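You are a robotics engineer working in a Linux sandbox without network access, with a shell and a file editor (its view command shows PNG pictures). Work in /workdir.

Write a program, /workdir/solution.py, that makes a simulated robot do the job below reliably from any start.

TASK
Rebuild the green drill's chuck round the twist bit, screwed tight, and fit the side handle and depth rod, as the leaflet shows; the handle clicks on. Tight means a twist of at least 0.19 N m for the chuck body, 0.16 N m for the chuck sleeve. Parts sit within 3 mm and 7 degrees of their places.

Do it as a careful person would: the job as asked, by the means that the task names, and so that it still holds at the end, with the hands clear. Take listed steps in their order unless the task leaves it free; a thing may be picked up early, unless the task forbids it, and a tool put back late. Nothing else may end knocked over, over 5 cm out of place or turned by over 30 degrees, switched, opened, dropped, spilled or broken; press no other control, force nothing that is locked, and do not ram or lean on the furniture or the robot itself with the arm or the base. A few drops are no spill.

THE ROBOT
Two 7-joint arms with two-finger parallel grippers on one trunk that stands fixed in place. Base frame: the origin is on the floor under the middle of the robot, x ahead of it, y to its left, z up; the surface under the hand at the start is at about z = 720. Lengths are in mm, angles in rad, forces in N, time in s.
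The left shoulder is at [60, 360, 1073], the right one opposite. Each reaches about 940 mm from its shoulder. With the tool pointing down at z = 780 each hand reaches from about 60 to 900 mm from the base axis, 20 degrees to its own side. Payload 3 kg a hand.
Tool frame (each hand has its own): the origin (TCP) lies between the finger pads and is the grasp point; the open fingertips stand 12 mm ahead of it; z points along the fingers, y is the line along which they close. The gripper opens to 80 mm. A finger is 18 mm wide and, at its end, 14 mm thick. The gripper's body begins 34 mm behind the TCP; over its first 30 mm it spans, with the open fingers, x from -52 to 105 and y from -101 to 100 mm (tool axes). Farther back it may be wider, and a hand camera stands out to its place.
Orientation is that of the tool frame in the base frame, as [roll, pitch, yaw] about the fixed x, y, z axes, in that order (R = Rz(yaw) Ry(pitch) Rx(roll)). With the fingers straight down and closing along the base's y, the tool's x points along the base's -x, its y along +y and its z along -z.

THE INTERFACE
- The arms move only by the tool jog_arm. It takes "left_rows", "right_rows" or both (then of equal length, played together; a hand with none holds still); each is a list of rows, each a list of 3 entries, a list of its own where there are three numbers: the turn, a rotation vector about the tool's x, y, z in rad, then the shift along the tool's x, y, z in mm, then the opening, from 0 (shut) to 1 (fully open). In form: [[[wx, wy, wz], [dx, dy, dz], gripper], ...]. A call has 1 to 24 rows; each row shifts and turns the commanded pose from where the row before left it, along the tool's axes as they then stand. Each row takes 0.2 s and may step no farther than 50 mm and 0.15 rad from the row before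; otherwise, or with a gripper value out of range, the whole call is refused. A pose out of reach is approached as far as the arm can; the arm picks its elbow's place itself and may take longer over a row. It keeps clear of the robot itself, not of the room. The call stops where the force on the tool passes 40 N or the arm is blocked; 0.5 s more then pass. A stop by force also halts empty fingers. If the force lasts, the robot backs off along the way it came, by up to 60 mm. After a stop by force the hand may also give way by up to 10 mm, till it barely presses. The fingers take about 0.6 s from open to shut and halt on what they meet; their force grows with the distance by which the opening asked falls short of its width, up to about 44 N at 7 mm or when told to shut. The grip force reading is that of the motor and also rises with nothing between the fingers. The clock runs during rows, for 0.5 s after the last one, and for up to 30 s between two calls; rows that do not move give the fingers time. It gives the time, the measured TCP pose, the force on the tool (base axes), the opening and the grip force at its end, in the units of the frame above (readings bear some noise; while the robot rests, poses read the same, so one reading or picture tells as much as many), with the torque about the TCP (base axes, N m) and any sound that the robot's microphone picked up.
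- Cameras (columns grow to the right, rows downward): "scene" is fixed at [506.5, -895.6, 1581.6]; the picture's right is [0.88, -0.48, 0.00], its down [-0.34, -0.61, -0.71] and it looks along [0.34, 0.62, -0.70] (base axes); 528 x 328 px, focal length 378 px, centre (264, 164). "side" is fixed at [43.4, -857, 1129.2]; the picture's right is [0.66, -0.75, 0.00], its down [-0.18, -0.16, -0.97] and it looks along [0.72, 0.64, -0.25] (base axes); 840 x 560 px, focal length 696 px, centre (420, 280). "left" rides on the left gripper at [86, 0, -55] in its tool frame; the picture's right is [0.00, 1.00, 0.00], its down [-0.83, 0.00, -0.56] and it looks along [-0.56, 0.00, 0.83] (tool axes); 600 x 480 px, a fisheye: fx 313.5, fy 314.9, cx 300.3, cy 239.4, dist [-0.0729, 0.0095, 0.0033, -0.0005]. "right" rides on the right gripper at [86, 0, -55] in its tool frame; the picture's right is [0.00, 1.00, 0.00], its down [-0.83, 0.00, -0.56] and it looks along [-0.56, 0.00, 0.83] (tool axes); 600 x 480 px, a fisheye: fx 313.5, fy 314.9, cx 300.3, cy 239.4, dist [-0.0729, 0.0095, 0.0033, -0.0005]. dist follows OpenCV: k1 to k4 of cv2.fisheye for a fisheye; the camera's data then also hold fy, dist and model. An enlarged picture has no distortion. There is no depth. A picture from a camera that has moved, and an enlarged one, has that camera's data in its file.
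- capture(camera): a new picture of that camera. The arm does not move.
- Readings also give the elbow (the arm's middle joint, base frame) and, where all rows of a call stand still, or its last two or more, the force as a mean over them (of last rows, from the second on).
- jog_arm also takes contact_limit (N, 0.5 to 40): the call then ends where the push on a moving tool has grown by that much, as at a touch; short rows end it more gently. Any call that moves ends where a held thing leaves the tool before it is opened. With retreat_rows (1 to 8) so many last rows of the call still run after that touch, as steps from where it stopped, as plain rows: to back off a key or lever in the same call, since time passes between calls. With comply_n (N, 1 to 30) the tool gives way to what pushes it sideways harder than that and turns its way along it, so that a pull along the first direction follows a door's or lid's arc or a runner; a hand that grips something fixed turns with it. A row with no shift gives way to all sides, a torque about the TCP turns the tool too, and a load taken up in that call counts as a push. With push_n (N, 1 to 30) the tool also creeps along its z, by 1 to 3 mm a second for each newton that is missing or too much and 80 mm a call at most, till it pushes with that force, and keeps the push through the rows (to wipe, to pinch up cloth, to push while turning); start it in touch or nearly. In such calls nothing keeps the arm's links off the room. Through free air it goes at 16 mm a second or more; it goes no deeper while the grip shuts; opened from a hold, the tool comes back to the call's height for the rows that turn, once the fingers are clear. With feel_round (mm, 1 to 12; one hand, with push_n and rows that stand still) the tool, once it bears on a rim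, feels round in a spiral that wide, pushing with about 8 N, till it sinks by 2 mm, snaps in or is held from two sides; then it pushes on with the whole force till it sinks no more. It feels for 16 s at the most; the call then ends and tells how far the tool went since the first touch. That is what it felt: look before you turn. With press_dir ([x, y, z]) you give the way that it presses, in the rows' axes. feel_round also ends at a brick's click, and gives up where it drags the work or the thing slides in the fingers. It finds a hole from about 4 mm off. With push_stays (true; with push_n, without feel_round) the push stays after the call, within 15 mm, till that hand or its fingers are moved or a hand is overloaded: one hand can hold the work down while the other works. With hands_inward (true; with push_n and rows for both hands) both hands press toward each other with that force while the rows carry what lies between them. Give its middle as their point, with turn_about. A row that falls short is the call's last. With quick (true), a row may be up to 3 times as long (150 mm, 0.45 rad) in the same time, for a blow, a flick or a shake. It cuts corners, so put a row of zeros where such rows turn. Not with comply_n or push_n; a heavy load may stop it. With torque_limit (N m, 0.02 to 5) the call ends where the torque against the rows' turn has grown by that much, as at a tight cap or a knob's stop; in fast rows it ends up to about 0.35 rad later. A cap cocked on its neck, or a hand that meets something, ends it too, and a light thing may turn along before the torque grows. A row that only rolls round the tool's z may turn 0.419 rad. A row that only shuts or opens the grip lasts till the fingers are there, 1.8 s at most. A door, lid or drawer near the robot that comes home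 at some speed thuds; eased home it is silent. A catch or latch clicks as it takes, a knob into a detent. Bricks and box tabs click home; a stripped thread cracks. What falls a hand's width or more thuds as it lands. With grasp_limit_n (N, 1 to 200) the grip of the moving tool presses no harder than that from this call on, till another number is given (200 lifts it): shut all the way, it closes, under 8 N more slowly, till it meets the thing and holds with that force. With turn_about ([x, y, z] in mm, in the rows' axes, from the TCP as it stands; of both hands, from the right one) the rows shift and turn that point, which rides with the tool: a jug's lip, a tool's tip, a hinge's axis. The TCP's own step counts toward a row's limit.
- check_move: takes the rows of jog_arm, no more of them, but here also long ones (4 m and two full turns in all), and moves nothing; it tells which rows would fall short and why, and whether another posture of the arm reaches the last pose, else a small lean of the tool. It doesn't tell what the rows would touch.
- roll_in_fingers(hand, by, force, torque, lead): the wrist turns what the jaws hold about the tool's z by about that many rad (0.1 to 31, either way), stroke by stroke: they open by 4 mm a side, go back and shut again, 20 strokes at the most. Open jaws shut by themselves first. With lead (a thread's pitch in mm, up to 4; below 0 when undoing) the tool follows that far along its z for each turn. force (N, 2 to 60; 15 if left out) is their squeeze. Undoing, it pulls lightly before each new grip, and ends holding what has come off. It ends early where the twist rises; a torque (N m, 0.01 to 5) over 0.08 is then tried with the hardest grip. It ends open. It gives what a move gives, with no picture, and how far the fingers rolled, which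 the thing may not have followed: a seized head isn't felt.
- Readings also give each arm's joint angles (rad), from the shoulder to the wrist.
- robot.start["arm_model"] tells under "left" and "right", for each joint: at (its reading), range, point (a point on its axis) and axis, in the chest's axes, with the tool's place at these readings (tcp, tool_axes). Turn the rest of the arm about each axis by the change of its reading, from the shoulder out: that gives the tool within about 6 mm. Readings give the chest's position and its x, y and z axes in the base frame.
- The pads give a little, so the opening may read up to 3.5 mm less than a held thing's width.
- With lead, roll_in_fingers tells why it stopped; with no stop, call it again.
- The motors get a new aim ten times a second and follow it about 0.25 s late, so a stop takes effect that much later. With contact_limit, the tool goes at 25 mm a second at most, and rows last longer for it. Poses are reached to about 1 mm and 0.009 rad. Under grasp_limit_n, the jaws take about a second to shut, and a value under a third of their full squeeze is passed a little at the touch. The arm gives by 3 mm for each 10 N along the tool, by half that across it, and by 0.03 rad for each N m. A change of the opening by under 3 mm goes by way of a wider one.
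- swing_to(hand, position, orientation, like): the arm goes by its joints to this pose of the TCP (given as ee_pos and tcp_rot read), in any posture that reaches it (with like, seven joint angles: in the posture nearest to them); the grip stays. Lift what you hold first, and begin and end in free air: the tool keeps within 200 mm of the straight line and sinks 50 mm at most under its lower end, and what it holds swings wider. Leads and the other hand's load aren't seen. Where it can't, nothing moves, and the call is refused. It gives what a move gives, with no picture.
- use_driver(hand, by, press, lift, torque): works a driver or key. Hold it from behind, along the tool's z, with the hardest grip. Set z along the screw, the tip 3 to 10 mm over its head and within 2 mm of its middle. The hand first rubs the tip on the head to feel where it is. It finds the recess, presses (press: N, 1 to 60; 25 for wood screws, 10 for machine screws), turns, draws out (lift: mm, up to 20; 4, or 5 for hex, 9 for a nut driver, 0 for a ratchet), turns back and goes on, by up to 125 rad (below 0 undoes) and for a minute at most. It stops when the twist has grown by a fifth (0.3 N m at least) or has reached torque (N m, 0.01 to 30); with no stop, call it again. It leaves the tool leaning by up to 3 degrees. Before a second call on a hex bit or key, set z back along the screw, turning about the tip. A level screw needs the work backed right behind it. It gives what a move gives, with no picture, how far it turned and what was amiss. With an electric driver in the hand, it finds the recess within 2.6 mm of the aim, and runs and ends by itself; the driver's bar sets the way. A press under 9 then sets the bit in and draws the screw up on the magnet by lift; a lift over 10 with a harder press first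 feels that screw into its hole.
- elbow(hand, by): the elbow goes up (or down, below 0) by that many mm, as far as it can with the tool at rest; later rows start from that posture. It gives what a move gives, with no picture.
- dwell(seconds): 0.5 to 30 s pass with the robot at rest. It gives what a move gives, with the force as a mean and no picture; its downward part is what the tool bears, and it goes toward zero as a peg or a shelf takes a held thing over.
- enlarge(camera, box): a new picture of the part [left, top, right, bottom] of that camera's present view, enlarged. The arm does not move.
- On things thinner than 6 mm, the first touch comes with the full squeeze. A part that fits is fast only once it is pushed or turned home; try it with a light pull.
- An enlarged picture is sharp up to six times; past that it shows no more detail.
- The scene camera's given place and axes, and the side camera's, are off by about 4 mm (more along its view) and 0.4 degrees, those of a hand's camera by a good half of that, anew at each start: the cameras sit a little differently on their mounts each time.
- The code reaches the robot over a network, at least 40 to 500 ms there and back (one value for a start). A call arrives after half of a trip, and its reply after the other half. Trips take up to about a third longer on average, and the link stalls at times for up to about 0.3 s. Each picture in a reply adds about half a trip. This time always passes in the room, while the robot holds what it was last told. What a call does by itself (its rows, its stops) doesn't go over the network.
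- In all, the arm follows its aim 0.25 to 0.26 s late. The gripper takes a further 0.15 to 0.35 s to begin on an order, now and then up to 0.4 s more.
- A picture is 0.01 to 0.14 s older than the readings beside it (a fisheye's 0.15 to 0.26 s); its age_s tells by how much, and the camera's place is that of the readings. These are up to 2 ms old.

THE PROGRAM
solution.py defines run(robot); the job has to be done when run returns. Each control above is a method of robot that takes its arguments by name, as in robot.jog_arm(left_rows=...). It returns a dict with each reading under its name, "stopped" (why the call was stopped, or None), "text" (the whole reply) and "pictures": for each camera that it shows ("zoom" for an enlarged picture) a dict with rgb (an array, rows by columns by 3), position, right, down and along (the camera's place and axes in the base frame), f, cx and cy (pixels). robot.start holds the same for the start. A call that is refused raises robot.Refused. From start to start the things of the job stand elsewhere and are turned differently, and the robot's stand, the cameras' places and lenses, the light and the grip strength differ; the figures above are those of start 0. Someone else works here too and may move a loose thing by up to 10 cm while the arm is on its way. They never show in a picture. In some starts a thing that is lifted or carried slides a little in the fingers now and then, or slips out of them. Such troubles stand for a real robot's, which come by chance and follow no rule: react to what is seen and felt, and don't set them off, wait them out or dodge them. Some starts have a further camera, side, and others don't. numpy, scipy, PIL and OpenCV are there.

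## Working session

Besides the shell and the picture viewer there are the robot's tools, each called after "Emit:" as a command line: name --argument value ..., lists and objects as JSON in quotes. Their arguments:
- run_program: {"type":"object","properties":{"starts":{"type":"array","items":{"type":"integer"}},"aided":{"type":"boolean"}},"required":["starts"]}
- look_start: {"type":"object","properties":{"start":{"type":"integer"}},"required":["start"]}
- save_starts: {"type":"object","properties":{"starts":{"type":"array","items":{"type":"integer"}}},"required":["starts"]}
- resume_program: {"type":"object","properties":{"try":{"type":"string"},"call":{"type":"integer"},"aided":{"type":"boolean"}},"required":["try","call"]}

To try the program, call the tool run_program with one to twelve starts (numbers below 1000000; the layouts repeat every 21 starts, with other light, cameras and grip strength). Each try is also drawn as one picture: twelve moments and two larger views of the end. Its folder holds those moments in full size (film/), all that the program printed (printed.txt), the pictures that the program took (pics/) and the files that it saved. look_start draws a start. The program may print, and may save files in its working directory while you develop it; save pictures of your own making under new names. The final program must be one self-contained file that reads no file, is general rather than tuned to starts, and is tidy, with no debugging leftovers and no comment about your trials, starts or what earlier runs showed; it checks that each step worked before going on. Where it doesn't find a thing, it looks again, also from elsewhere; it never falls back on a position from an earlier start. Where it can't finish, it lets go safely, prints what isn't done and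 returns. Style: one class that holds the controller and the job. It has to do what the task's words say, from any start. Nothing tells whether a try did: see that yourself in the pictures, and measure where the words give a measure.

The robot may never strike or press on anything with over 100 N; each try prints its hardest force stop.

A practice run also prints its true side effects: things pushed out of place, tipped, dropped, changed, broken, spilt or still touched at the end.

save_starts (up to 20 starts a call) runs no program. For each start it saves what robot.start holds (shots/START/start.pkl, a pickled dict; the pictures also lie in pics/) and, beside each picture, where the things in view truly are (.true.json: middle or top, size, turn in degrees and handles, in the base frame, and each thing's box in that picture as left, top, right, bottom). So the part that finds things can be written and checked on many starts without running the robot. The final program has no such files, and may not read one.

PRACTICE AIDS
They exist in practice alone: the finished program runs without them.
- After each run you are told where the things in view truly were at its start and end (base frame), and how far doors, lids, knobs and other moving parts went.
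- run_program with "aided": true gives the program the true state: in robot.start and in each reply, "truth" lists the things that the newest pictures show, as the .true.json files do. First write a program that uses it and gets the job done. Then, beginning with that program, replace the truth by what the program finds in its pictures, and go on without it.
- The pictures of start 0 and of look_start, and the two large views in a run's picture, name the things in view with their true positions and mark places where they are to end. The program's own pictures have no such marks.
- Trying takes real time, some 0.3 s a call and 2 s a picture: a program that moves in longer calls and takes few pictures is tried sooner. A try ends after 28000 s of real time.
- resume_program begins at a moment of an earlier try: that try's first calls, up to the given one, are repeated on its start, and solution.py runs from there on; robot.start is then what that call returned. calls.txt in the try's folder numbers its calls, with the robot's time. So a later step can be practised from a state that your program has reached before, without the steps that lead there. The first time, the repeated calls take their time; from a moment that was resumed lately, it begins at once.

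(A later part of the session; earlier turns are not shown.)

```bash
cd /workdir && sed -n 1,420p b.py
```

```text
# ---------------------------------------------------------------- the robot at work

MOUNT = pose((85.5, 0, -55), [[0, -0.8268, -0.5624], [1, 0, 0], [0, -0.5624, 0.8268]])
HOME = {hand: tool_at((480, -380 * side, 1030)) for hand, side in SIDE.items()}
LOOKOUTS = [('right', tool_at((540, -330, 1060))), ('left', tool_at((540, 220, 1060))),
            ('right', tool_at((830, -290, 1020), 95 * DEG)), ('right', tool_at((580, -100, 1040))),
            ('left', tool_at((760, 190, 1020), -70 * DEG)), ('right', tool_at((660, -480, 1000))),
            ('left', tool_at((600, 330, 1000)))]
DETOURS = [(0, 0, 45), (0, 0, 130), (0, 0, 240), (-60, 0, 0), (-150, 0, 0), (-70, 0, 70), (-150, 0, 130), (-150, 0, 270)]


class Job:
    """Drives both arms through the job. A step that goes wrong raises RuntimeError and is tried again."""

    def __init__(self, robot):
        self.robot = robot
        self.state = dict(robot.start)
        self.at_rest = False
        self.opening = dict.fromkeys(SIDE, 80.0)
        self.mount = dict.fromkeys(SIDE, MOUNT)
        self.parts = new_parts()
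        self.handle, self.body, *self.jaws, self.bit, self.sleeve, self.rod = self.parts
        self.held = self.drill = None
        self.bulk, self.fixtures = [], np.zeros((1, 3))

    # ------------------------------------------------------------ moving

    def call(self, control, **arguments):
        """Calls a control and keeps its readings; notices when the held part is lost."""
        reply = getattr(self.robot, control)(**arguments)
        self.state.update(reply)
        self.at_rest = control in ('dwell', 'capture', 'enlarge')
        held = self.held
        if held and ('left the tool' in (reply.get('stopped') or '') or self.width(held.hand) < held.grip.width / 2):
            held.part.last_seen = apply(self.tool(held.hand) @ held.hold, held.part.skin.mean(0))
            self.held = None
            raise RuntimeError(f'the {held.part.name} slipped out of the fingers')
        return reply

    def tool(self, hand):
        return pose(self.state[hand + '_ee_pos'], Rot.from_euler('xyz', self.state[hand + '_tcp_rot']).as_matrix())

    def width(self, hand):
        return self.state[hand + '_width']

    def jog(self, hand, steps, **options):
        """Moves by steps in the tool's own frame. Returns why it stopped, if a stop was asked for."""
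        rows = [[Rot.from_matrix(D[:3, :3]).as_rotvec().tolist(), D[:3, 3].tolist(), self.opening[hand] / 80]
                for D in steps]
        for i in range(0, len(rows), 24):
            stopped = self.call('jog_arm', **{hand + '_rows': rows[i:i + 24]}, **options)['stopped']
            if stopped and not options:
                raise RuntimeError(f'the {hand} hand met something')
            if stopped:
                return stopped
        return None

    def play(self, hand, poses, **options):
        return self.jog(hand, [inv(A) @ B for A, B in zip([self.tool(hand), *poses], poses)], **options)

    def go(self, hand, goal, step=10.0, **options):
        return self.play(hand, line(hand, self.tool(hand), goal, step, 0.06), **options)

    def lift(self, hand, by):
        self.go(hand, self.within_reach(hand, raised(self.tool(hand), by)), 8)

    def settle(self, hand, goal, within=0.5):
        """Goes to a near pose, and corrects what the joints' friction leaves over."""
        for _ in range(5):
            far, askew = gap(self.tool(hand), goal)
            if np.linalg.norm((self.tool(hand) - goal)[:2, 3]) < within and far < 1.5 and askew < 0.5 * DEG:
                break
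            self.go(hand, goal)

    def grip(self, hand, width, squeeze=200):
        self.opening[hand] = min(width, 80.0)
        self.jog(hand, [pose()], grasp_limit_n=squeeze)
        return self.width(hand)

    def press(self, hand, force, **options):
        self.jog(hand, [pose()] * 4, push_n=force, press_dir=(-self.tool(hand)[2, :3]).tolist(), **options)

    def obstacles(self, but=None):
        standing = [part for part in self.parts if part.pose is not None and part is not but]
        return np.vstack([self.fixtures, *[apply(part.pose, part.skin) for part in standing]])

    def postures(self, hand, poses):
        return postures(self.robot.start['arm_model'][hand], self.state['chest position'], hand, poses)

    def within_reach(self, hand, T):
        """The tool pose T, leaned away from the shoulder if the arm would not reach it otherwise."""
        out = (T[:3, 3] - self.robot.start['arm_model'][hand]['point'][0]) * (1, 1, 0)
        axis = np.cross(out, UP) / np.linalg.norm(out)
        poses = [turned(T, T[:3, 3], a * DEG * axis) for a in (0, 3, 6, 10, 15)]
        return poses[np.argmax(self.postures(hand, poses)[0] > 0.1)]

    def clearance(self, hand, poses, width, points):
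        """The room round the arm and its load at each tool pose (-1: out of reach), and the joints' spare."""
        spare, joints = self.postures(hand, poses)
        rooms, boxes, tree = np.full(len(poses), -1.0), hand_boxes(width), cKDTree(points[::3])
        for i in np.flatnonzero(spare >= 0):
            arm = np.vstack([np.linspace(joints[i, 4], end, 6) for end in (apply(poses[i], (0, 0, -207)), joints[i, 3])])
            rooms[i] = min(room(poses[i], boxes, points), max(0, tree.query(arm, distance_upper_bound=90)[0].min() - 62))
            if self.held and self.held.hand == hand:
                rooms[i] = min(rooms[i], room(poses[i] @ self.held.hold, self.held.part.boxes, points))
        return rooms, spare

    def travel(self, hand, goal):
        """Goes to a pose by a route that keeps clear of everything; the other hand makes way first."""
        if goal is not HOME[hand]:
            self.park('left' if hand == 'right' else 'right')
        ends, points = [self.tool(hand), goal], self.obstacles()
        width = self.width(hand) if self.held and self.held.hand == hand else self.opening[hand]
        nodes = ends + [self.within_reach(hand, shifted(T, by)) for T in ends for by in DETOURS]
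        rooms = self.clearance(hand, nodes, width, points)[0]
        nodes = ends + [T for T, free in zip(nodes[2:], rooms[2:]) if free >= LEAST_ROOM]

        def length(A, B):
            d = split(hand, B) - split(hand, A)
            return 50 + max(np.linalg.norm(d[:3]), 300 * np.linalg.norm(d[3:]))

        def cost(A, B):
            poses = line(hand, A, B, 14, 0.1)
            free = self.clearance(hand, poses, width, points)[0]
            wanted = [min(20, *(r + 0.15 * gap(T, end)[0] for r, end in zip(rooms, ends))) for T in poses]
            if free.min() < min(1, rooms[0]):
                return np.inf
            return 30 * np.maximum(wanted - free - 1, 0).sum()

        route = cheapest_route(nodes, length, cost)
        if route is None:
            raise RuntimeError(f'the {hand} hand has no free way')
        self.play(hand, [T for A, B in zip([ends[0], *route], route) for T in line(hand, A, B, 47, 0.14, eased=True)])
        far, askew = gap(self.tool(hand), goal)
        if far > 10 or askew > 4 * DEG:
            raise RuntimeError(f'the {hand} hand fell short of its aim')

    def park(self, hand):
        """Takes a hand home and lets its elbow come back to the middle."""
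        if gap(self.tool(hand), HOME[hand])[0] > 15:
            self.travel(hand, HOME[hand])
            if abs(self.state[hand + '_joint angles'][2]) > 0.3:
                self.call('swing_to', hand=hand, position=HOME[hand][:3, 3].tolist(), orientation=[np.pi, 0, np.pi],
                          like=[0, -0.2, 0, 2.4, 0, 0.9, 0])

    # ------------------------------------------------------------ seeing

    def picture(self, hand, control, **arguments):
        if not self.at_rest:
            self.call('dwell', seconds=0.5)
        T = self.tool(hand)
        picture = self.call(control, camera=hand, **arguments)['pictures']['zoom' if arguments else hand]
        return view_of(picture, T @ self.mount[hand], [apply(T, s) for s in finger_solids(self.width(hand))])

    def zoom(self, hand, X, margin=6.0):
        """Enlarged views of the points X: one, or one of each end if they spread far."""
        lens = view_of(self.robot.start['pictures'][hand], self.tool(hand) @ self.mount[hand])
        uv = project(lens, X)
        along = uv[:, np.ptp(uv, axis=0).argmax()]
        along = along - along.min()
        groups = [uv] if along.max() < 220 else [uv[along < 0.42 * along.max()], uv[along > 0.58 * along.max()]]
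        views = []
        for uv in groups:
            half = np.ptp(uv, axis=0).max() / 2 + margin * lens.f[0] / np.linalg.norm(X.mean(0) - lens.camera[:3, 3])
            half = np.clip(half, 45, 200)
            middle = np.clip((uv.min(0) + uv.max(0)) / 2, half, np.array(lens.log.shape[1::-1]) - half)
            views.append(self.picture(hand, 'enlarge', box=[int(v) for v in (*(middle - half), *(middle + half))]))
        return views

    def calibrate(self, hand):
        """Finds how the hand's camera sits on its mount from the edges of the fingers."""
        for width in (56, 48, 64):
            fingers = [finger_edges(self.grip(hand, width), side) for side in (-1, 1)]
            T, form = self.tool(hand), shape(marks=fingers)
            views = [view for E in fingers for view in self.zoom(hand, apply(T, E[:, :3]))]
            for view in views:
                view.hiders = []
            guess = search(views, form, [T], 0.7, *(views[0].camera[:3, :3] * (5, 5, 10)).T)
            seen, share = fit(views, form, guess, [4] * 3 + [0.003] * 3, T, (1.5, 1, 0.6, 0.4, 0.3, 0.2, 0.2))
            if share > 0.55:
                self.mount[hand] = inv(seen) @ views[0].camera
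                return
            self.go(hand, shifted(T, (-20, 0, 0)))
        raise RuntimeError(f"the {hand} hand's camera does not show its fingers")

    def measure(self, hand, form, P, span, yaws=(0,), height=0.3, tilt=0.0):
        """The pose of a thing that stands within span of the pose P, and how well it is borne out."""
        X = apply(P, skin(form.solids, 5) if form.solids else form.points)
        views = self.zoom(hand, X[X[:, 2] > P[2, 3] + form.floor], span + 2)
        P = search_level(views, form, P, max(0.45, span / 11), span, yaws)
        return fit(views, form, P, (3, 3, height, tilt, tilt, 0.1 if len(yaws) > 1 else 0))

    def check_hold(self):
        """Measures how the held part sits in the fingers."""
        held = self.held
        T, form = self.tool(held.hand), held.part.form
        views = self.zoom(held.hand, apply(T @ held.hold, held.part.skin))
        pads = T @ pose((0, 0, PAD))
        for span, turns in ((3.5, (0, -3, 3)), (9, range(-18, 19, 3))):
            starts = [turned(T @ held.hold, pads[:3, 3], a * DEG * T[:3, 1]) for a in turns]
            P = search(views, form, starts, span / 7, span * T[:3, 0], span * T[:3, 2])
            P, share = fit(views, form, P, (1.5, 0.4, 1.5, 0.01, 0.05, 0.03), pads)
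            if share > 0.5:
                held.hold = inv(T) @ P
                return

    def spot(self, hand, parts, view=None):
        """Looks for loose parts from where the hand is."""
        view = view or self.picture(hand, 'capture')
        for part in parts:
            bulk = self.bulk + [apply(p.pose, s) for p in self.parts if p.pose is not None for s in p.form.solids]
            starts = [upright(yaw=a * DEG) @ rest for rest in part.rests
                      for a in ([0] if part.round and abs(rest[2, 2]) > 0.99 else range(0, 360, 10))]
            tried = []
            for _, place, P in patches(view, part.form, starts, bulk):
                if len(tried) == 3 or part.pose is not None:
                    break
                if all(np.linalg.norm(place - other) > 25 for other in tried):
                    tried.append(place)
                    P, share = self.measure(hand, part.form, P, 13, range(-8, 9, 2) if len(starts) > 3 else [0])
                    if share > 0.6:
                        part.pose = P

    def locate(self, part):
        """Looks for a part from one lookout after another, the nearest to where it was last seen first."""
        lookouts = LOOKOUTS[2:] + LOOKOUTS[:2]
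        if part.last_seen is not None:
            hand = 'right' if part.last_seen[1] < 0 else 'left'
            lookouts = [(hand, tool_at((max(part.last_seen[0] - 120, 500), part.last_seen[1], 930))), *LOOKOUTS]
        for hand, T in lookouts:
            self.opening[hand] = 0.0
            if self.clearance(hand, [T], 0, self.obstacles())[0][0] > 15:
                self.travel(hand, T)
                self.spot(hand, [part])
            if part.pose is not None:
                return
        raise RuntimeError(f'the {part.name} is nowhere to be seen')

    def find_fixtures(self, views):
        """Finds the drill by its green, the rack by the rod's red stop, and the leaflet behind them."""
        near = strongest(views, TABLE + 50, (-1, 1, 0), 25)
        drill = search_level(views, DRILL, upright((*near[:2], TABLE + NOSE_HEIGHT)), 5, 90, range(0, 360, 5))
        drill, drill_share = fit(views, DRILL, drill, (5, 5, 0, 0, 0, 0.1), reaches=(5, 4, 3, 2))
        near = strongest(views[1:], TABLE + RACK_HEIGHT + 7, (1, -1, 0), 4)
        starts = [upright(near - 7 * UP, a * DEG) @ pose((-60, -25, 0)) for a in range(0, 360, 3)]
        rack = search(views[1:], RACK, starts, 2.5, (7, 0, 0), (0, 7, 0))
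        rack, rack_share = fit(views[1:], RACK, rack, (3, 3, 0, 0, 0, 0.05), reaches=(3, 2, 2))
        if drill_share < 0.62 or rack_share < 0.68:
            return None
        scene = self.robot.start['pictures']['scene']
        scene = [view_of(scene, pose(scene['position'], np.transpose([scene[k] for k in ('right', 'down', 'along')])))]
        starts = [drill @ upright((200, 170, -NOSE_HEIGHT), a * DEG) for a in range(-24, 25, 4)]
        leaflet = search(scene, LEAFLET, starts, 9, 350 * drill[:3, 0], 110 * drill[:3, 1])
        leaflet = fit(scene, LEAFLET, leaflet, (10, 10, 3, 0, 0, 0.1), reaches=(20, 12, 12))[0]
        self.drill = drill
        self.bulk = [apply(drill, s) for s in DRILL_BULK] + [apply(rack, BURR), apply(leaflet, LEAFLET_BULK)]
        boards = [apply(drill, PLATE) - 3 * UP, apply(rack, RACK_BULK) - 3 * UP]
        self.fixtures = np.vstack([skin(self.bulk[:-1] + boards, 6), skin(self.bulk[-1:], 12) - 12 * leaflet[:3, 1]])
        return rack

    def survey(self):
        """Finds everything on the table."""
        for hand in SIDE:
            self.calibrate(hand)
        for aside in ((0, 0, 0), (40, 70, -10), (-30, -70, 0)):
            views = []
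            for hand, T in LOOKOUTS[:2]:
                self.opening[hand] = 0.0
                self.play(hand, line(hand, self.tool(hand), shifted(T, aside), 47, 0.14, eased=True))
                views.append(self.picture(hand, 'capture'))
            rack = self.find_fixtures(views)
            if rack is not None:
                break
        else:
            raise RuntimeError('the drill and the rack are not to be seen')
        for part, hole in zip([*self.jaws, self.bit, self.rod], [*JAW_HOLES, BIT_HOLE, ROD_HOLE]):
            part.pose, part.depth = rack @ pose(hole), -hole[2]
        for (hand, _), view in zip(LOOKOUTS, views):
            self.spot(hand, [part for part in self.parts if part.pose is None], view)
        for part in self.parts:
            if part.pose is None:
                self.locate(part)
        self.opening['right'] = 80.0
        for yaw in (0, 60, -45):
            self.travel('right', self.within_reach('right', tool_at(self.drill[:3, 3] + 50 * UP, yaw * DEG)))
            drill, share = self.measure('right', NOSE, self.drill, 6, height=0.7)
            if share > 0.55:
                self.drill = drill
                return
        raise RuntimeError("the drill's spindle is not to be seen")

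    # ------------------------------------------------------------ taking and carrying

    def ways(self, part, places, margin, rises, choice, hands=SIDE):
        """The grips out of choice that are within reach and have room on a part at each of the places."""
        points, found = self.obstacles(part), []
        for hand, grip in product(hands, choice):
            options = [(i, P @ spin) for (i, P), spin in product(enumerate(places), part.spins)
                       if (P @ spin @ grip.pose)[2, 2] < -0.5]
            if options:
                poses = [raised(P @ grip.pose, by) for _, P in options for by in rises]
                rooms, spare = np.reshape(self.clearance(hand, poses, grip.width + margin, points), (2, len(options), -1)).min(2)
                for (i, P), T, free, slack in zip(options, poses[::len(rises)], rooms, spare):
                    if free >= LEAST_ROOM and slack > 0.02:
                        cost = 3 / free + 0.05 / slack + 0.05 * abs(wrist_yaw(hand, T)) + T[2, 2] + 1
                        found.append(Record(hand=hand, grip=grip, key=(hand, id(grip)), index=i, place=P, cost=cost))
        return found

    def free_places(self, part):
        """Poses in which a part can be set down in front of the drill, where both hands reach it."""
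        tree = cKDTree(self.obstacles(part)[:, :2])
        spots = apply(self.drill, list(product(range(-300, 150, 25), (-130, -155, -180), [0]))) * (1, 1, 0)
        merit = np.minimum(tree.query(spots[:, :2])[0], 0.5 * np.ptp(part.skin, axis=0).max() + 70) - 0.2 * abs(spots[:, 1])
        spot = spots[merit.argmax()]
        places = []
        for rest in part.rests:
            rest = shifted(rest, apply(rest, part.skin).mean(0) * (-1, -1, 0))
            places += [upright(spot, a * DEG) @ rest for a in ([0] if part.round and abs(rest[2, 2]) > 0.99 else range(0, 360, 30))]
        return [P for P in places if tree.query(apply(P, part.skin)[:, :2])[0].min() > 12
                and apply(inv(self.drill) @ P, part.skin)[:, 1].min() > -235]

    def plan(self, part, goal, stroke):
        """The next grip on a part, and where that grip takes it: to the goal, or to the table on the way there."""
        picks = self.ways(part, [part.pose], 22, (0, *self.rises(part)), part.grips)
        ends = self.ways(part, [goal], 10, (0, 13), [g for g in part.grips if g.final], ['right'] if stroke else SIDE)
        if stroke:
            ends = [way for way in ends if stroke[1] < wrist_yaw('right', way.place @ way.grip.pose) < stroke[0]]
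        stops = None
        for leg in range(4):
            best = {way.key: way for way in sorted(ends, key=lambda way: -way.cost)}
            pairs = [(pick, best[pick.key]) for pick in picks if pick.key in best]
            if pairs:
                return *min(pairs, key=lambda pair: pair[0].cost + pair[1].cost), leg == 0
            stops = stops or self.ways(part, self.free_places(part), 22, (0, 45), part.grips)
            onward = {}
            for way in stops:
                if way.key in best:
                    onward[way.index] = min(onward.get(way.index, np.inf), way.cost + best[way.key].cost)
            ends = [Record(**{**vars(way), 'cost': way.cost + onward[way.index]}) for way in stops if way.index in onward]
        raise RuntimeError(f'the {part.name} cannot be gripped where it lies')

    @staticmethod
    def rises(part):
        """How far over its grip a hand halts for a last look at a part, and how far it then lifts the part."""
        return (14, part.depth + 6) if part.depth else (32, 45)

    def pick(self, part, way, end, last_leg):
        """Grips a part and lifts it."""
        hand, grip, (rise, lift) = way.hand, way.grip, self.rises(part)
        self.opening[hand] = min(grip.width + 22, 80.0)
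        self.travel(hand, raised(way.place @ grip.pose, rise))
        form = sunk(part.form, part.depth) if part.depth else part.form
        yaws = [0] if part.round and abs(part.pose[2, 2]) > 0.9 or part.depth else (0, -3, 3, -6, 6)
        P, share = self.measure(hand, form, way.place, 4 if part.depth else 7, yaws, tilt=0.01 if part.depth else 0)
        if share < 0.5:
            part.last_seen, part.pose, part.depth = part.pose[:3, 3], None, 0
            raise RuntimeError(f'the {part.name} is not where it was')
        part.pose, T = P, P @ grip.pose
        self.settle(hand, raised(T, rise))
        self.go(hand, T, 5, contact_limit=5)
        if gap(self.tool(hand), T)[0] > 3 or not -4.5 < self.grip(hand, 0) - grip.width < 2:
            raise RuntimeError(f'the fingers missed the {part.name}')
        hold = pose((inv(self.tool(hand)) @ T)[:3, 3] * (1, 0, 1)) @ inv(grip.pose)
        self.held = Record(hand=hand, part=part, grip=grip, hold=hold, place=end.place, last_leg=last_leg)
        step, part.pose, part.depth = 4 if part.depth else 10, None, 0
        self.go(hand, raised(self.tool(hand), lift), step)

    def hover(self, rise):
        """Carries the held part to that height over its place and checks how it sits in the fingers."""
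        held = self.held
        self.travel(held.hand, self.within_reach(held.hand, raised(held.place, rise) @ inv(held.hold)))
        self.check_hold()
        return held.hand, held.place @ inv(held.hold)

    def let_go(self, margin, rise):
        """Opens the fingers and takes the hand up; the part stays at its place."""
        held, self.held = self.held, None
        held.part.pose = held.place
        self.grip(held.hand, held.grip.width + margin)
        self.lift(held.hand, rise)

    def set_down(self):
        """Stands the held part on the table."""
        hand, T = self.hover(45)
        self.go(hand, raised(T, 6), 5, contact_limit=4)
        self.go(hand, raised(T, -4), 0.8, contact_limit=2)
        off = (self.tool(hand) - T)[:3, 3]
        if off[2] > 4.5:
            raise RuntimeError(f'something lies where the {self.held.part.name} was to stand')
        self.held.place = shifted(self.held.place, off * (1, 1, 0))
        self.let_go(22, 32)

    def fetch(self, part, goal, rise, stroke=None):
        """Brings a part to that height over its goal. Returns the hand and the tool's pose at the goal."""
        for _ in range(6):
            if not self.held:
                if part.pose is None:
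                    self.locate(part)
                self.pick(part, *self.plan(part, goal, stroke))
            if self.held.last_leg:
                return self.hover(rise)
            self.set_down()
        raise RuntimeError(f'the {part.name} does not come into the right grip')

    # ------------------------------------------------------------ joining

    def insert(self, hand, T, depth, wide, short=3.0):
        """Lowers the held part by depth into its seat at the tool pose T, feeling round where it meets a rim."""
        self.settle(hand, raised(T, depth + 4), 0.4)
        self.go(hand, raised(T, -3), 2, contact_limit=3)
        for _ in range(3):
            before = self.tool(hand)[2, 3]
            if before < T[2, 3] + short:
                return
            self.press(hand, 8, feel_round=wide)
            if self.tool(hand)[2, 3] > before - 1.5:
                break
        if self.tool(hand)[2, 3] > T[2, 3] + short:
```

```bash
cd /workdir && sed -n 421,1100p b.py
```

```text
            raise RuntimeError(f'the {self.held.part.name} does not go in')

    def stroke(self, first, last):
        """The right wrist's yaws at the ends of a stroke, given in degrees from the line from shoulder to chuck."""
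        out = self.drill[:2, 3] - self.robot.start['arm_model']['right']['point'][0][:2]
        return np.arctan2(out[1], out[0]) + first * DEG, np.arctan2(out[1], out[0]) + last * DEG

    def tighten(self, hand, grip, axis, last, torque):
        """Turns on in ever smaller steps. Tells whether the twist has come up to torque."""
        self.grip(hand, 0)
        twists = [0.0]
        while len(twists) < 30 and wrist_yaw(hand, self.tool(hand)) > last:
            turn = np.clip((torque - twists[-1]) / 2.5, 0.015, 0.06)
            self.jog(hand, [inv(grip.pose) @ upright(yaw=-turn) @ grip.pose, pose(), pose()])
            lever = (self.tool(hand)[:3, 3] - axis) / 1000
            twists.append(abs(self.state[hand + '_moment'][2] + np.cross(lever, self.state[hand + '_ft_force'])[2]))
            if min(twists[-2:]) > torque or min(twists[-8:]) > 0.8 * torque:
                return True
            if len(twists) > 6 and max(twists[-3:]) < 0.25 * torque:
                break
        return False

    def screw(self, part, seat, pitch, stroke, step, torque):
        """Screws a part that stands on its thread down to the height seat, stroke by stroke, and tightens it."""
        hand, grip, axis = 'right', part.grips[0], part.pose[:3, 3].copy()
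        first, last = stroke
        for _ in range(int(1.6 * (axis[2] - seat) / pitch * 2 * np.pi / (first - last)) + 4):
            self.grip(hand, grip.width + 12)
            start = upright(axis, first) @ grip.pose
            back = first - wrist_yaw(hand, self.tool(hand))
            rows = int(np.ceil(abs(back) / step))
            self.jog(hand, [inv(grip.pose) @ upright(yaw=back / max(rows, 1)) @ grip.pose] * rows)
            self.settle(hand, start, 0.8)
            self.grip(hand, 0, 26)
            rows = int(np.ceil((first - last) / step))
            turn = (first - last) / rows
            onward = inv(grip.pose) @ upright(-pitch * turn / 2 / np.pi * UP, -turn) @ grip.pose
            stopped = self.jog(hand, [onward] * rows, torque_limit=0.5 * torque)
            axis[2] = max(seat, axis[2] - (first - wrist_yaw(hand, self.tool(hand))) * pitch / 2 / np.pi)
            part.pose = upright(axis)
            if stopped and self.tighten(hand, grip, axis, last - 5 * DEG, torque):
                self.grip(hand, grip.width + 18)
                self.lift(hand, 35)
                return
        raise RuntimeError(f'the {part.name} does not come tight')

    def confirm(self, hand, part, form, P, yaws=(0,), within=2.5):
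        """Checks by a picture that a part sits at the pose P."""
        seen, share = self.measure(hand, form, P, 3, yaws, height=2, tilt=0.02)
        far, askew = gap(seen, P)
        if share < 0.4 or far > within or askew > 5 * DEG:
            raise RuntimeError(f'the {part.name} does not sit in its place')
        return seen

    # ------------------------------------------------------------ the steps

    def fit_handle(self, handle):
        seat = self.drill @ pose((0, 0, -22))
        hand, T = self.fetch(handle, seat, 52)
        self.insert(hand, T, 22, 3, short=10)
        self.press(hand, 12)
        self.press(hand, 20)
        self.let_go(20, 45)
        handle.pose = self.confirm(hand, handle, HANDLE, seat, (0, -3, 3))

    def fit_body(self, body):
        seat, stroke = upright(self.drill[:3, 3] + 3.85 * UP), self.stroke(185, -88)
        hand, T = self.fetch(body, raised(seat, 6), 22, stroke)
        self.insert(hand, T, 7, 3, short=3.5)
        body.pose, self.held = self.held.place, None
        self.screw(body, seat[2, 3], 1.27, stroke, 0.3, 0.3)
        body.pose, share = self.measure(hand, FACE, seat, 1.5, range(0, 120, 4), height=0.7)
        if share < 0.6:
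            raise RuntimeError('the chuck body does not sit in its place')

    def fit_jaw(self, jaw):
        slot = self.body.pose @ upright(yaw=self.jaws.index(jaw) * 120 * DEG) @ pose((SLOT, 0, BODY_TOP - SLOT_DEPTH))
        hand, T = self.fetch(jaw, raised(slot, 6), 36)
        self.insert(hand, raised(T, -3), 12, 2, short=5)
        self.held.place = slot
        self.let_go(9, 25)
        self.confirm(hand, jaw, sunk(JAW, SLOT_DEPTH), slot)

    def fit_bit(self, bit):
        seat = raised(self.body.pose, 13)
        hand, T = self.fetch(bit, seat, 52)
        self.insert(hand, T, 37, 3, short=8)
        self.press(hand, 10)
        self.held.place = self.tool(hand) @ self.held.hold
        self.let_go(16, 20)
        self.confirm(hand, bit, sunk(BIT, 38), bit.pose)

    def fit_sleeve(self, sleeve):
        seat, stroke = raised(self.body.pose, 11.5), self.stroke(192, 117)
        hand, T = self.fetch(sleeve, raised(seat, 4.5), 104, stroke)
        self.settle(hand, raised(T, 100), 1)
        self.go(hand, raised(T, 40), 5, contact_limit=5)
        self.insert(hand, T, 34, 3, short=4)
        sleeve.pose, self.held = self.held.place, None
        self.screw(sleeve, seat[2, 3], 1.5, stroke, 0.14, 0.26)
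        self.confirm(hand, sleeve, SLEEVE, seat)

    def fit_rod(self, rod):
        seat = self.handle.pose @ pose((LUG, 0, RING_TOP - 30))
        hand, T = self.fetch(rod, seat, 45)
        self.insert(hand, T, 30, 3, short=8)
        self.press(hand, 12)
        self.let_go(16, 20)
        self.confirm(hand, rod, sunk(ROD, 29), rod.pose)

    def back_off(self):
        """Takes the hands up and away from whatever they touch; an empty one opens first."""
        for hand in SIDE:
            if gap(self.tool(hand), HOME[hand])[0] > 15:
                if not self.held and self.width(hand) > 1:
                    self.grip(hand, self.width(hand) + 10)
                self.go(hand, raised(self.tool(hand), 30), 5, contact_limit=15)

    def attempt(self, step, *arguments):
        """Does a step, with fresh tries after a trouble. Returns what went wrong last, if it stays undone."""
        trouble = None
        for _ in range(6):
            try:
                if trouble:
                    self.back_off()
                step(*arguments)
                return None
            except (RuntimeError, self.robot.Refused) as error:
                trouble = error
                print(f'Trouble: {trouble}.')
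        return trouble

    def finish(self):
        for hand in SIDE:
            self.park(hand)

    def run(self):
        steps = [self.fit_handle, self.fit_body, *[self.fit_jaw] * 3, self.fit_bit, self.fit_sleeve, self.fit_rod]
        left = list(zip(steps, self.parts))
        trouble = self.attempt(self.survey)
        while left and not trouble:
            trouble = self.attempt(*left[0])
            left = left if trouble else left[1:]
        self.attempt(self.finish)
        if trouble:
            print(f"Not fitted: {', '.join(part.name for _, part in left)}; {trouble}.")
        else:
            print('The chuck is rebuilt and tight; the side handle and the depth rod are on.')


def run(robot):
    Job(robot).run()
```

```bash
cd /workdir && cat dev.py build.sh solution.py
```

```text
"""dev harness: records replies, logs to log.txt, draws overlays"""
import pickle, os, time, sys, glob, traceback, shutil, builtins, numpy as np, cv2
import main
from main import *
np.set_printoptions(precision=2, suppress=True, linewidth=220)
LOG=None
def log(*a):
    if LOG: LOG.write(' '.join(str(x) for x in a)+'\n'); LOG.flush()
    else: builtins.print(*a)
def dec(r):
    for p in r.get('pictures',{}).values(): p['rgb']=cv2.imdecode(p['rgb'],1)
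    return r
def load(run,n): return dec(pickle.load(open(f'/workdir/runs/{run}/rec/{n:04d}.pkl','rb'))[2])
def fmt(T): return f"{T[:3,3]} yaw{np.degrees(yaw_of(T)):.1f} tilt{np.degrees(np.arccos(np.clip(T[2,2],-1,1))):.1f}"
class Rec:
    """records replies; replays the first `upto` calls of run `src` before going live"""
    def __init__(s, robot, src=None, upto=0, save=True):
        s._r=robot; s.n=0; s.src=src and f'/workdir/runs/{src}'; s.upto=upto; s.save=save; s.truth={}; s.cpu=time.process_time()
        s.Refused=robot.Refused if robot is not None else type('Refused',(Exception,),{})
        s.start=pickle.load(open(f'{s.src}/rec/start.pkl','rb')) if src else robot.start
        if save: os.makedirs('rec',exist_ok=True); pickle.dump(s.start,open('rec/start.pkl','wb'))
    def __getattr__(s,name):
        def f(**kw):
            s.n+=1; cpu=time.process_time()-s.cpu
            if s.n<=s.upto:
                fn=f'{s.src}/rec/{s.n:04d}.pkl'
                if not os.path.exists(fn): raise SystemExit('end of record')
                n0,k0,r=pickle.load(open(fn,'rb'))
                if n0!=name: raise SystemExit(f'replay differs at {s.n}: {n0} vs {name}')
                if s.save: os.link(fn,f'rec/{s.n:04d}.pkl')
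                dec(r)
            else:
                try: r=getattr(s._r,name)(**kw)
                except s.Refused as e: log('REFUSED',name,e); s.n-=1; raise
                if s.save:
                    c=dict(r); c['pictures']={k:{**p,'rgb':cv2.imencode('.png',p['rgb'])[1]} for k,p in r.get('pictures',{}).items()}
                    pickle.dump((name,kw,c),open(f'rec/{s.n:04d}.pkl','wb'))
            s.t=r.get('time',0)
            if name not in('enlarge','capture') and not (name=='dwell' and kw['seconds']<=.5):
                h=kw.get('hand') or ('left' if 'left_rows' in kw else 'right')
                o=' '.join(f"{k.replace('_rows','').replace('contact_limit','cl')}={len(v) if 'rows' in k else v}" for k,v in kw.items() if k not in('press_dir','like','orientation','position'))
                ex=[l for l in r['text'].split('\n') if not l.startswith(('time','left','right','chest','stops so far'))]
                ex=' | '.join(ex); ex=ex.replace(' (left hand)','').replace(' (right hand)','')
                if 'changed by as much' in ex: ex=ex[:ex.index('the force on the tool changed')]+'CONTACT'+(ex[ex.index('heard'):] if 'heard' in ex else '')
                fr=sys._getframe(1); st=[]
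                while fr:
                    if fr.f_code.co_filename.endswith('main.py') and fr.f_code.co_name not in('call','jog','play','go','run','attempt'): st.append(fr.f_code.co_name)
                    fr=fr.f_back
                log(f"#{s.n} t={r.get('time')} {'<'.join(st[:2])} {'' if name=='jog_arm' else name} {o} p={r.get(h+'_ee_pos')} F={r.get(h+'_ft_force')} Mz={r.get(h+'_moment')[2]} w={r.get(h+'_width')} {'cpu%.1f'%cpu if cpu>1.5 else ''} {ex[:330]}".replace(', ',' '))
            if r.get('truth'): s.last_truth=r['truth']
            s.cpu=time.process_time()
            return r
        return f
def overlay(view,form,T,text=''):
    im=(255*(np.clip(np.exp(view.log)-12,0,255)[:,:,::-1]/255.)**.7).astype(np.uint8).copy()
    for u,v in project(view,apply(T,seen_edges(view,form,T)[:,:3]))-.5:
        if abs(u)<3000 and abs(v)<3000: cv2.circle(im,(int(u*16),int(v*16)),20,(0,255,0),-1,cv2.LINE_AA,4)
    cv2.putText(im,text,(4,im.shape[0]-10),0,.7,(0,255,255),2)
    return im
NAMES={'HANDLE':'handle','BODY':'body','FACE':'body','SLEEVE':'sleeve','JAW':'jaw','BIT':'bit','ROD':'rod'}
def form_name(form):
    for k,v in vars(main).items():
        if v is form: return k
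    for k in NAMES:
        v=getattr(main,k)
        if form.solids and v.solids and form.solids[0] is v.solids[0]: return k
    return 'X'
def true_of(rec,name,near):
    c=[t for t in getattr(rec,'last_truth',[]) if name in t['name']]
    return min(c,key=lambda t:np.linalg.norm(near-t['centre'])) if c else None
def rig(rec,pics=True):
    fit0=main.fit
    def fit1(views,form,T,*a,**k):
        P,share=fit0(views,form,T,*a,**k); nm=form_name(form); who=sys._getframe(1).f_code.co_name
        if who=='measure': who=sys._getframe(2).f_code.co_name
        txt=''
        if nm in NAMES:
            full=getattr(main,'BODY' if nm=='FACE' else nm).points; c=apply(P,(full.min(0)+full.max(0))/2); t=true_of(rec,NAMES[nm],c)
            if t: txt=f"err{np.round(c-t['centre'],1)} true yaw{t['yaw']} tilt{t['tilt']} z{t['foot_top_z']}"
        log('  fit',rec.n,who,nm,fmt(P),f'share={share:.2f}',txt)
        if pics:
            os.makedirs('ov',exist_ok=True)
            for i,v in enumerate(views): cv2.imwrite(f'ov/{rec.n:04d}_{who}_{nm}{i}.jpg',overlay(v,form,P,f'{share:.2f}'))
        return P,share
    main.fit=fit1
    def say(*a): log('>>>',rec.n,*a); builtins.print(f'#{rec.n} t={rec.t}',*a)
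    main.print=say
    plan0=Job.plan
    def plan1(self,part,*a,**k):
        t0=time.process_time(); r=plan0(self,part,*a,**k); w,e=r[:2]
        log('  plan',part.name,w.hand,'grip',[g is w.grip for g in part.grips].index(True),'at',np.round(split(w.hand,w.place@w.grip.pose)/([1]*3+[DEG]*4)),'to',np.round(split(w.hand,e.place@w.grip.pose)/([1]*3+[DEG]*4)),r[2],f'{w.cost:.2f} {e.cost:.2f} cpu{time.process_time()-t0:.1f}')
        return r
    Job.plan=plan1
def go(robot,src=None,upto=0,job=None):
    global LOG
    LOG=open('log.txt','w'); shutil.copy('/workdir/main.py','main_used.py')
    rec=Rec(robot,src,upto); rig(rec)
    try: (job or Job)(rec).run()
    except Exception: log(traceback.format_exc()); builtins.print(traceback.format_exc()[-500:])
    log('END t',rec.t,'cpu',time.process_time())
if __name__=='__main__':
    rec=Rec(None,sys.argv[1],10**6,save=False); os.chdir('/workdir/tmp'); rig(rec); Job(rec).run()
#!/bin/bash
cd /workdir; cat a.py b.py > main.py; python -m pyflakes main.py 2>/dev/null; python -c "import main"
import sys; sys.path.insert(0,'/workdir')
import dev
def run(robot):
    dev.go(robot)
```

```bash
cd /workdir && ./build.sh
```

```text
(no output)
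```

Emit:
run_program --starts '[0,1,3,13]' --aided true

```text
start 0: the program ran to its end; ended at 305 s after 164 calls; force stops 0; side effects: none; picture: runs/014_start0/film.png
truly, at the start (base frame, mm): chuck jaw middle [775.0, 181.0, 761.0], turned -90.0 degrees; chuck jaw middle [775.0, 131.0, 761.0], turned -90.0 degrees; chuck jaw middle [775.0, 81.0, 761.0], turned -90.0 degrees; lacing twist bit middle [825.0, 130.0, 772.0], turned -90.0 degrees; depth rod middle [825.0, 70.0, 787.0], turned -90.0 degrees; side handle middle [673.0, -37.0, 735.0], turned -134.0 degrees; chuck body middle [820.0, -442.0, 736.0], turned 166.0 degrees; chuck sleeve middle [703.0, -510.0, 738.0], turned -21.0 degrees
truly, at the end (base frame, mm): chuck jaw middle [785.0, -124.0, 978.0], turned 51.0 degrees; chuck jaw middle [775.0, 131.0, 761.0], turned -90.0 degrees; chuck jaw middle [775.0, 81.0, 761.0], turned -90.0 degrees; lacing twist bit middle [825.0, 130.0, 772.0], turned -90.0 degrees; depth rod middle [825.0, 70.0, 787.0], turned -90.0 degrees; side handle middle [780.0, -85.0, 933.0], turned -90.0 degrees; chuck body middle [780.0, -130.0, 961.0], turned 170.0 degrees; chuck sleeve middle [703.0, -510.0, 738.0], turned -21.0 degrees; spare burr middle [825.0, 190.0, 756.0], turned -90.0 degrees
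File "/workdir/main.py", line 1109, in run
    trouble = self.attempt(*left[0])
  File "/workdir/main.py", line 1093, in attempt
    step(*arguments)
    ~~~~^^^^^^^^^^^^
  File "/workdir/main.py", line 1044, in fit_jaw
    slot = self.body.pose @ upright(yaw=self.jaws.index(jaw) * 120 * DEG) @ pose((SLOT, 0, BODY_TOP - SLOT_DEPTH))
                                        ~~~~~~~~~~~~~~~^^^^^
ValueError: The truth value of an array with more than one element is ambiguous. Use a.any() or a.all()

start 1: the program ran to its end; ended at 324 s after 171 calls; force stops 0; side effects: none; picture: runs/014_start1/film.png
truly, at the start (base frame, mm): chuck jaw middle [775.0, 281.0, 761.0], turned -90.0 degrees; chuck jaw middle [775.0, 231.0, 761.0], turned -90.0 degrees; chuck jaw middle [775.0, 181.0, 761.0], turned -90.0 degrees; lacing twist bit middle [825.0, 230.0, 772.0], turned -90.0 degrees; depth rod middle [825.0, 170.0, 787.0], turned -90.0 degrees; side handle middle [691.0, 372.0, 735.0], turned 16.0 degrees; chuck body middle [725.0, -301.0, 736.0], turned 74.0 degrees; chuck sleeve middle [637.0, -168.0, 738.0], turned -172.0 degrees
truly, at the end (base frame, mm): chuck jaw middle [603.0, -6.0, 725.0], turned 0.0 degrees; chuck jaw middle [775.0, 231.0, 761.0], turned -90.0 degrees; chuck jaw middle [775.0, 181.0, 761.0], turned -90.0 degrees; lacing twist bit middle [825.0, 230.0, 772.0], turned -90.0 degrees; depth rod middle [825.0, 170.0, 787.0], turned -90.0 degrees; side handle middle [780.0, 15.0, 933.0], turned -90.0 degrees; chuck body middle [780.0, -30.0, 961.0], turned 70.0 degrees; chuck sleeve middle [637.0, -168.0, 738.0], turned -172.0 degrees
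#147 t=265.2 Trouble: something lies where the chuck jaw was to stand.
#159 t=0 Trouble: the chuck jaw is not where it was.
#167 t=0 Trouble: the chuck jaw cannot be gripped where it lies.
#168 t=302.7 Trouble: the chuck jaw cannot be gripped where it lies.
#169 t=309.1 Trouble: the chuck jaw cannot be gripped where it lies.
#170 t=315.4 Trouble: the chuck jaw cannot be gripped where it lies.
#171 t=323.7 Not fitted: chuck jaw, chuck jaw, chuck jaw, twist bit, chuck sleeve, depth rod; the chuck jaw cannot be gripped where it lies.

start 3: the program ran to its end; ended at 299 s after 140 calls; force stops 0; side effects: none; picture: runs/014_start3/film.png
truly, at the start (base frame, mm): chuck jaw middle [775.0, 181.0, 761.0], turned -90.0 degrees; chuck jaw middle [775.0, 131.0, 761.0], turned -90.0 degrees; chuck jaw middle [775.0, 81.0, 761.0], turned -90.0 degrees; lacing twist bit middle [825.0, 130.0, 772.0], turned -90.0 degrees; depth rod middle [825.0, 70.0, 787.0], turned -90.0 degrees; side handle middle [669.0, 132.0, 735.0], turned 122.0 degrees; chuck body middle [656.0, -159.0, 736.0], turned -32.0 degrees; chuck sleeve middle [650.0, -300.0, 738.0], turned -43.0 degrees; spare burr middle [825.0, 190.0, 756.0], turned -90.0 degrees
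truly, at the end (base frame, mm): chuck jaw middle [780.0, -121.0, 978.0], turned 95.0 degrees; chuck jaw middle [775.0, 131.0, 761.0], turned -90.0 degrees; chuck jaw middle [775.0, 81.0, 761.0], turned -90.0 degrees; lacing twist bit middle [825.0, 130.0, 772.0], turned -90.0 degrees; depth rod middle [825.0, 70.0, 787.0], turned -90.0 degrees; side handle middle [780.0, -85.0, 933.0], turned -90.0 degrees; chuck body middle [780.0, -130.0, 961.0], turned -25.0 degrees; chuck sleeve middle [650.0, -300.0, 738.0], turned -43.0 degrees; spare burr middle [825.0, 190.0, 756.0], turned -90.0 degrees; drill leaflet middle [978.0, -406.0, 853.0], turned -90.0 degrees
File "/workdir/main.py", line 1109, in run
    trouble = self.attempt(*left[0])
  File "/workdir/main.py", line 1093, in attempt
    step(*arguments)
    ~~~~^^^^^^^^^^^^
  File "/workdir/main.py", line 1044, in fit_jaw
    slot = self.body.pose @ upright(yaw=self.jaws.index(jaw) * 120 * DEG) @ pose((SLOT, 0, BODY_TOP - SLOT_DEPTH))
                                        ~~~~~~~~~~~~~~~^^^^^
ValueError: The truth value of an array with more than one element is ambiguous. Use a.any() or a.all()

start 13: the program ran to its end; ended at 283 s after 146 calls; force stops 0; side effects: none; picture: runs/014_start13/film.png
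truly, at the start (base frame, mm): chuck jaw middle [775.0, 231.0, 761.0], turned -90.0 degrees; chuck jaw middle [775.0, 181.0, 761.0], turned -90.0 degrees; chuck jaw middle [775.0, 131.0, 761.0], turned -90.0 degrees; lacing twist bit middle [825.0, 180.0, 772.0], turned -90.0 degrees; depth rod middle [825.0, 120.0, 787.0], turned -90.0 degrees; side handle middle [660.0, 17.0, 735.0], turned 107.0 degrees; chuck body middle [631.0, -243.0, 736.0], turned -27.0 degrees; chuck sleeve middle [757.0, -411.0, 738.0], turned -129.0 degrees; spare burr middle [825.0, 240.0, 756.0], turned -90.0 degrees
truly, at the end (base frame, mm): chuck jaw middle [779.0, -72.0, 978.0], turned 94.0 degrees; chuck jaw middle [775.0, 181.0, 761.0], turned -90.0 degrees; chuck jaw middle [775.0, 131.0, 761.0], turned -90.0 degrees; lacing twist bit middle [825.0, 180.0, 772.0], turned -90.0 degrees; depth rod middle [825.0, 120.0, 787.0], turned -90.0 degrees; side handle middle [780.0, -35.0, 933.0], turned -90.0 degrees; chuck body middle [780.0, -80.0, 961.0], turned -25.0 degrees; chuck sleeve middle [757.0, -411.0, 738.0], turned -129.0 degrees; drill leaflet middle [983.0, -306.0, 853.0], turned -100.0 degrees; spare burr middle [825.0, 240.0, 756.0], turned -90.0 degrees
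File "/workdir/main.py", line 1109, in run
    trouble = self.attempt(*left[0])
  File "/workdir/main.py", line 1093, in attempt
    step(*arguments)
    ~~~~^^^^^^^^^^^^
  File "/workdir/main.py", line 1044, in fit_jaw
    slot = self.body.pose @ upright(yaw=self.jaws.index(jaw) * 120 * DEG) @ pose((SLOT, 0, BODY_TOP - SLOT_DEPTH))
                                        ~~~~~~~~~~~~~~~^^^^^
ValueError: The truth value of an array with more than one element is ambiguous. Use a.any() or a.all()
```

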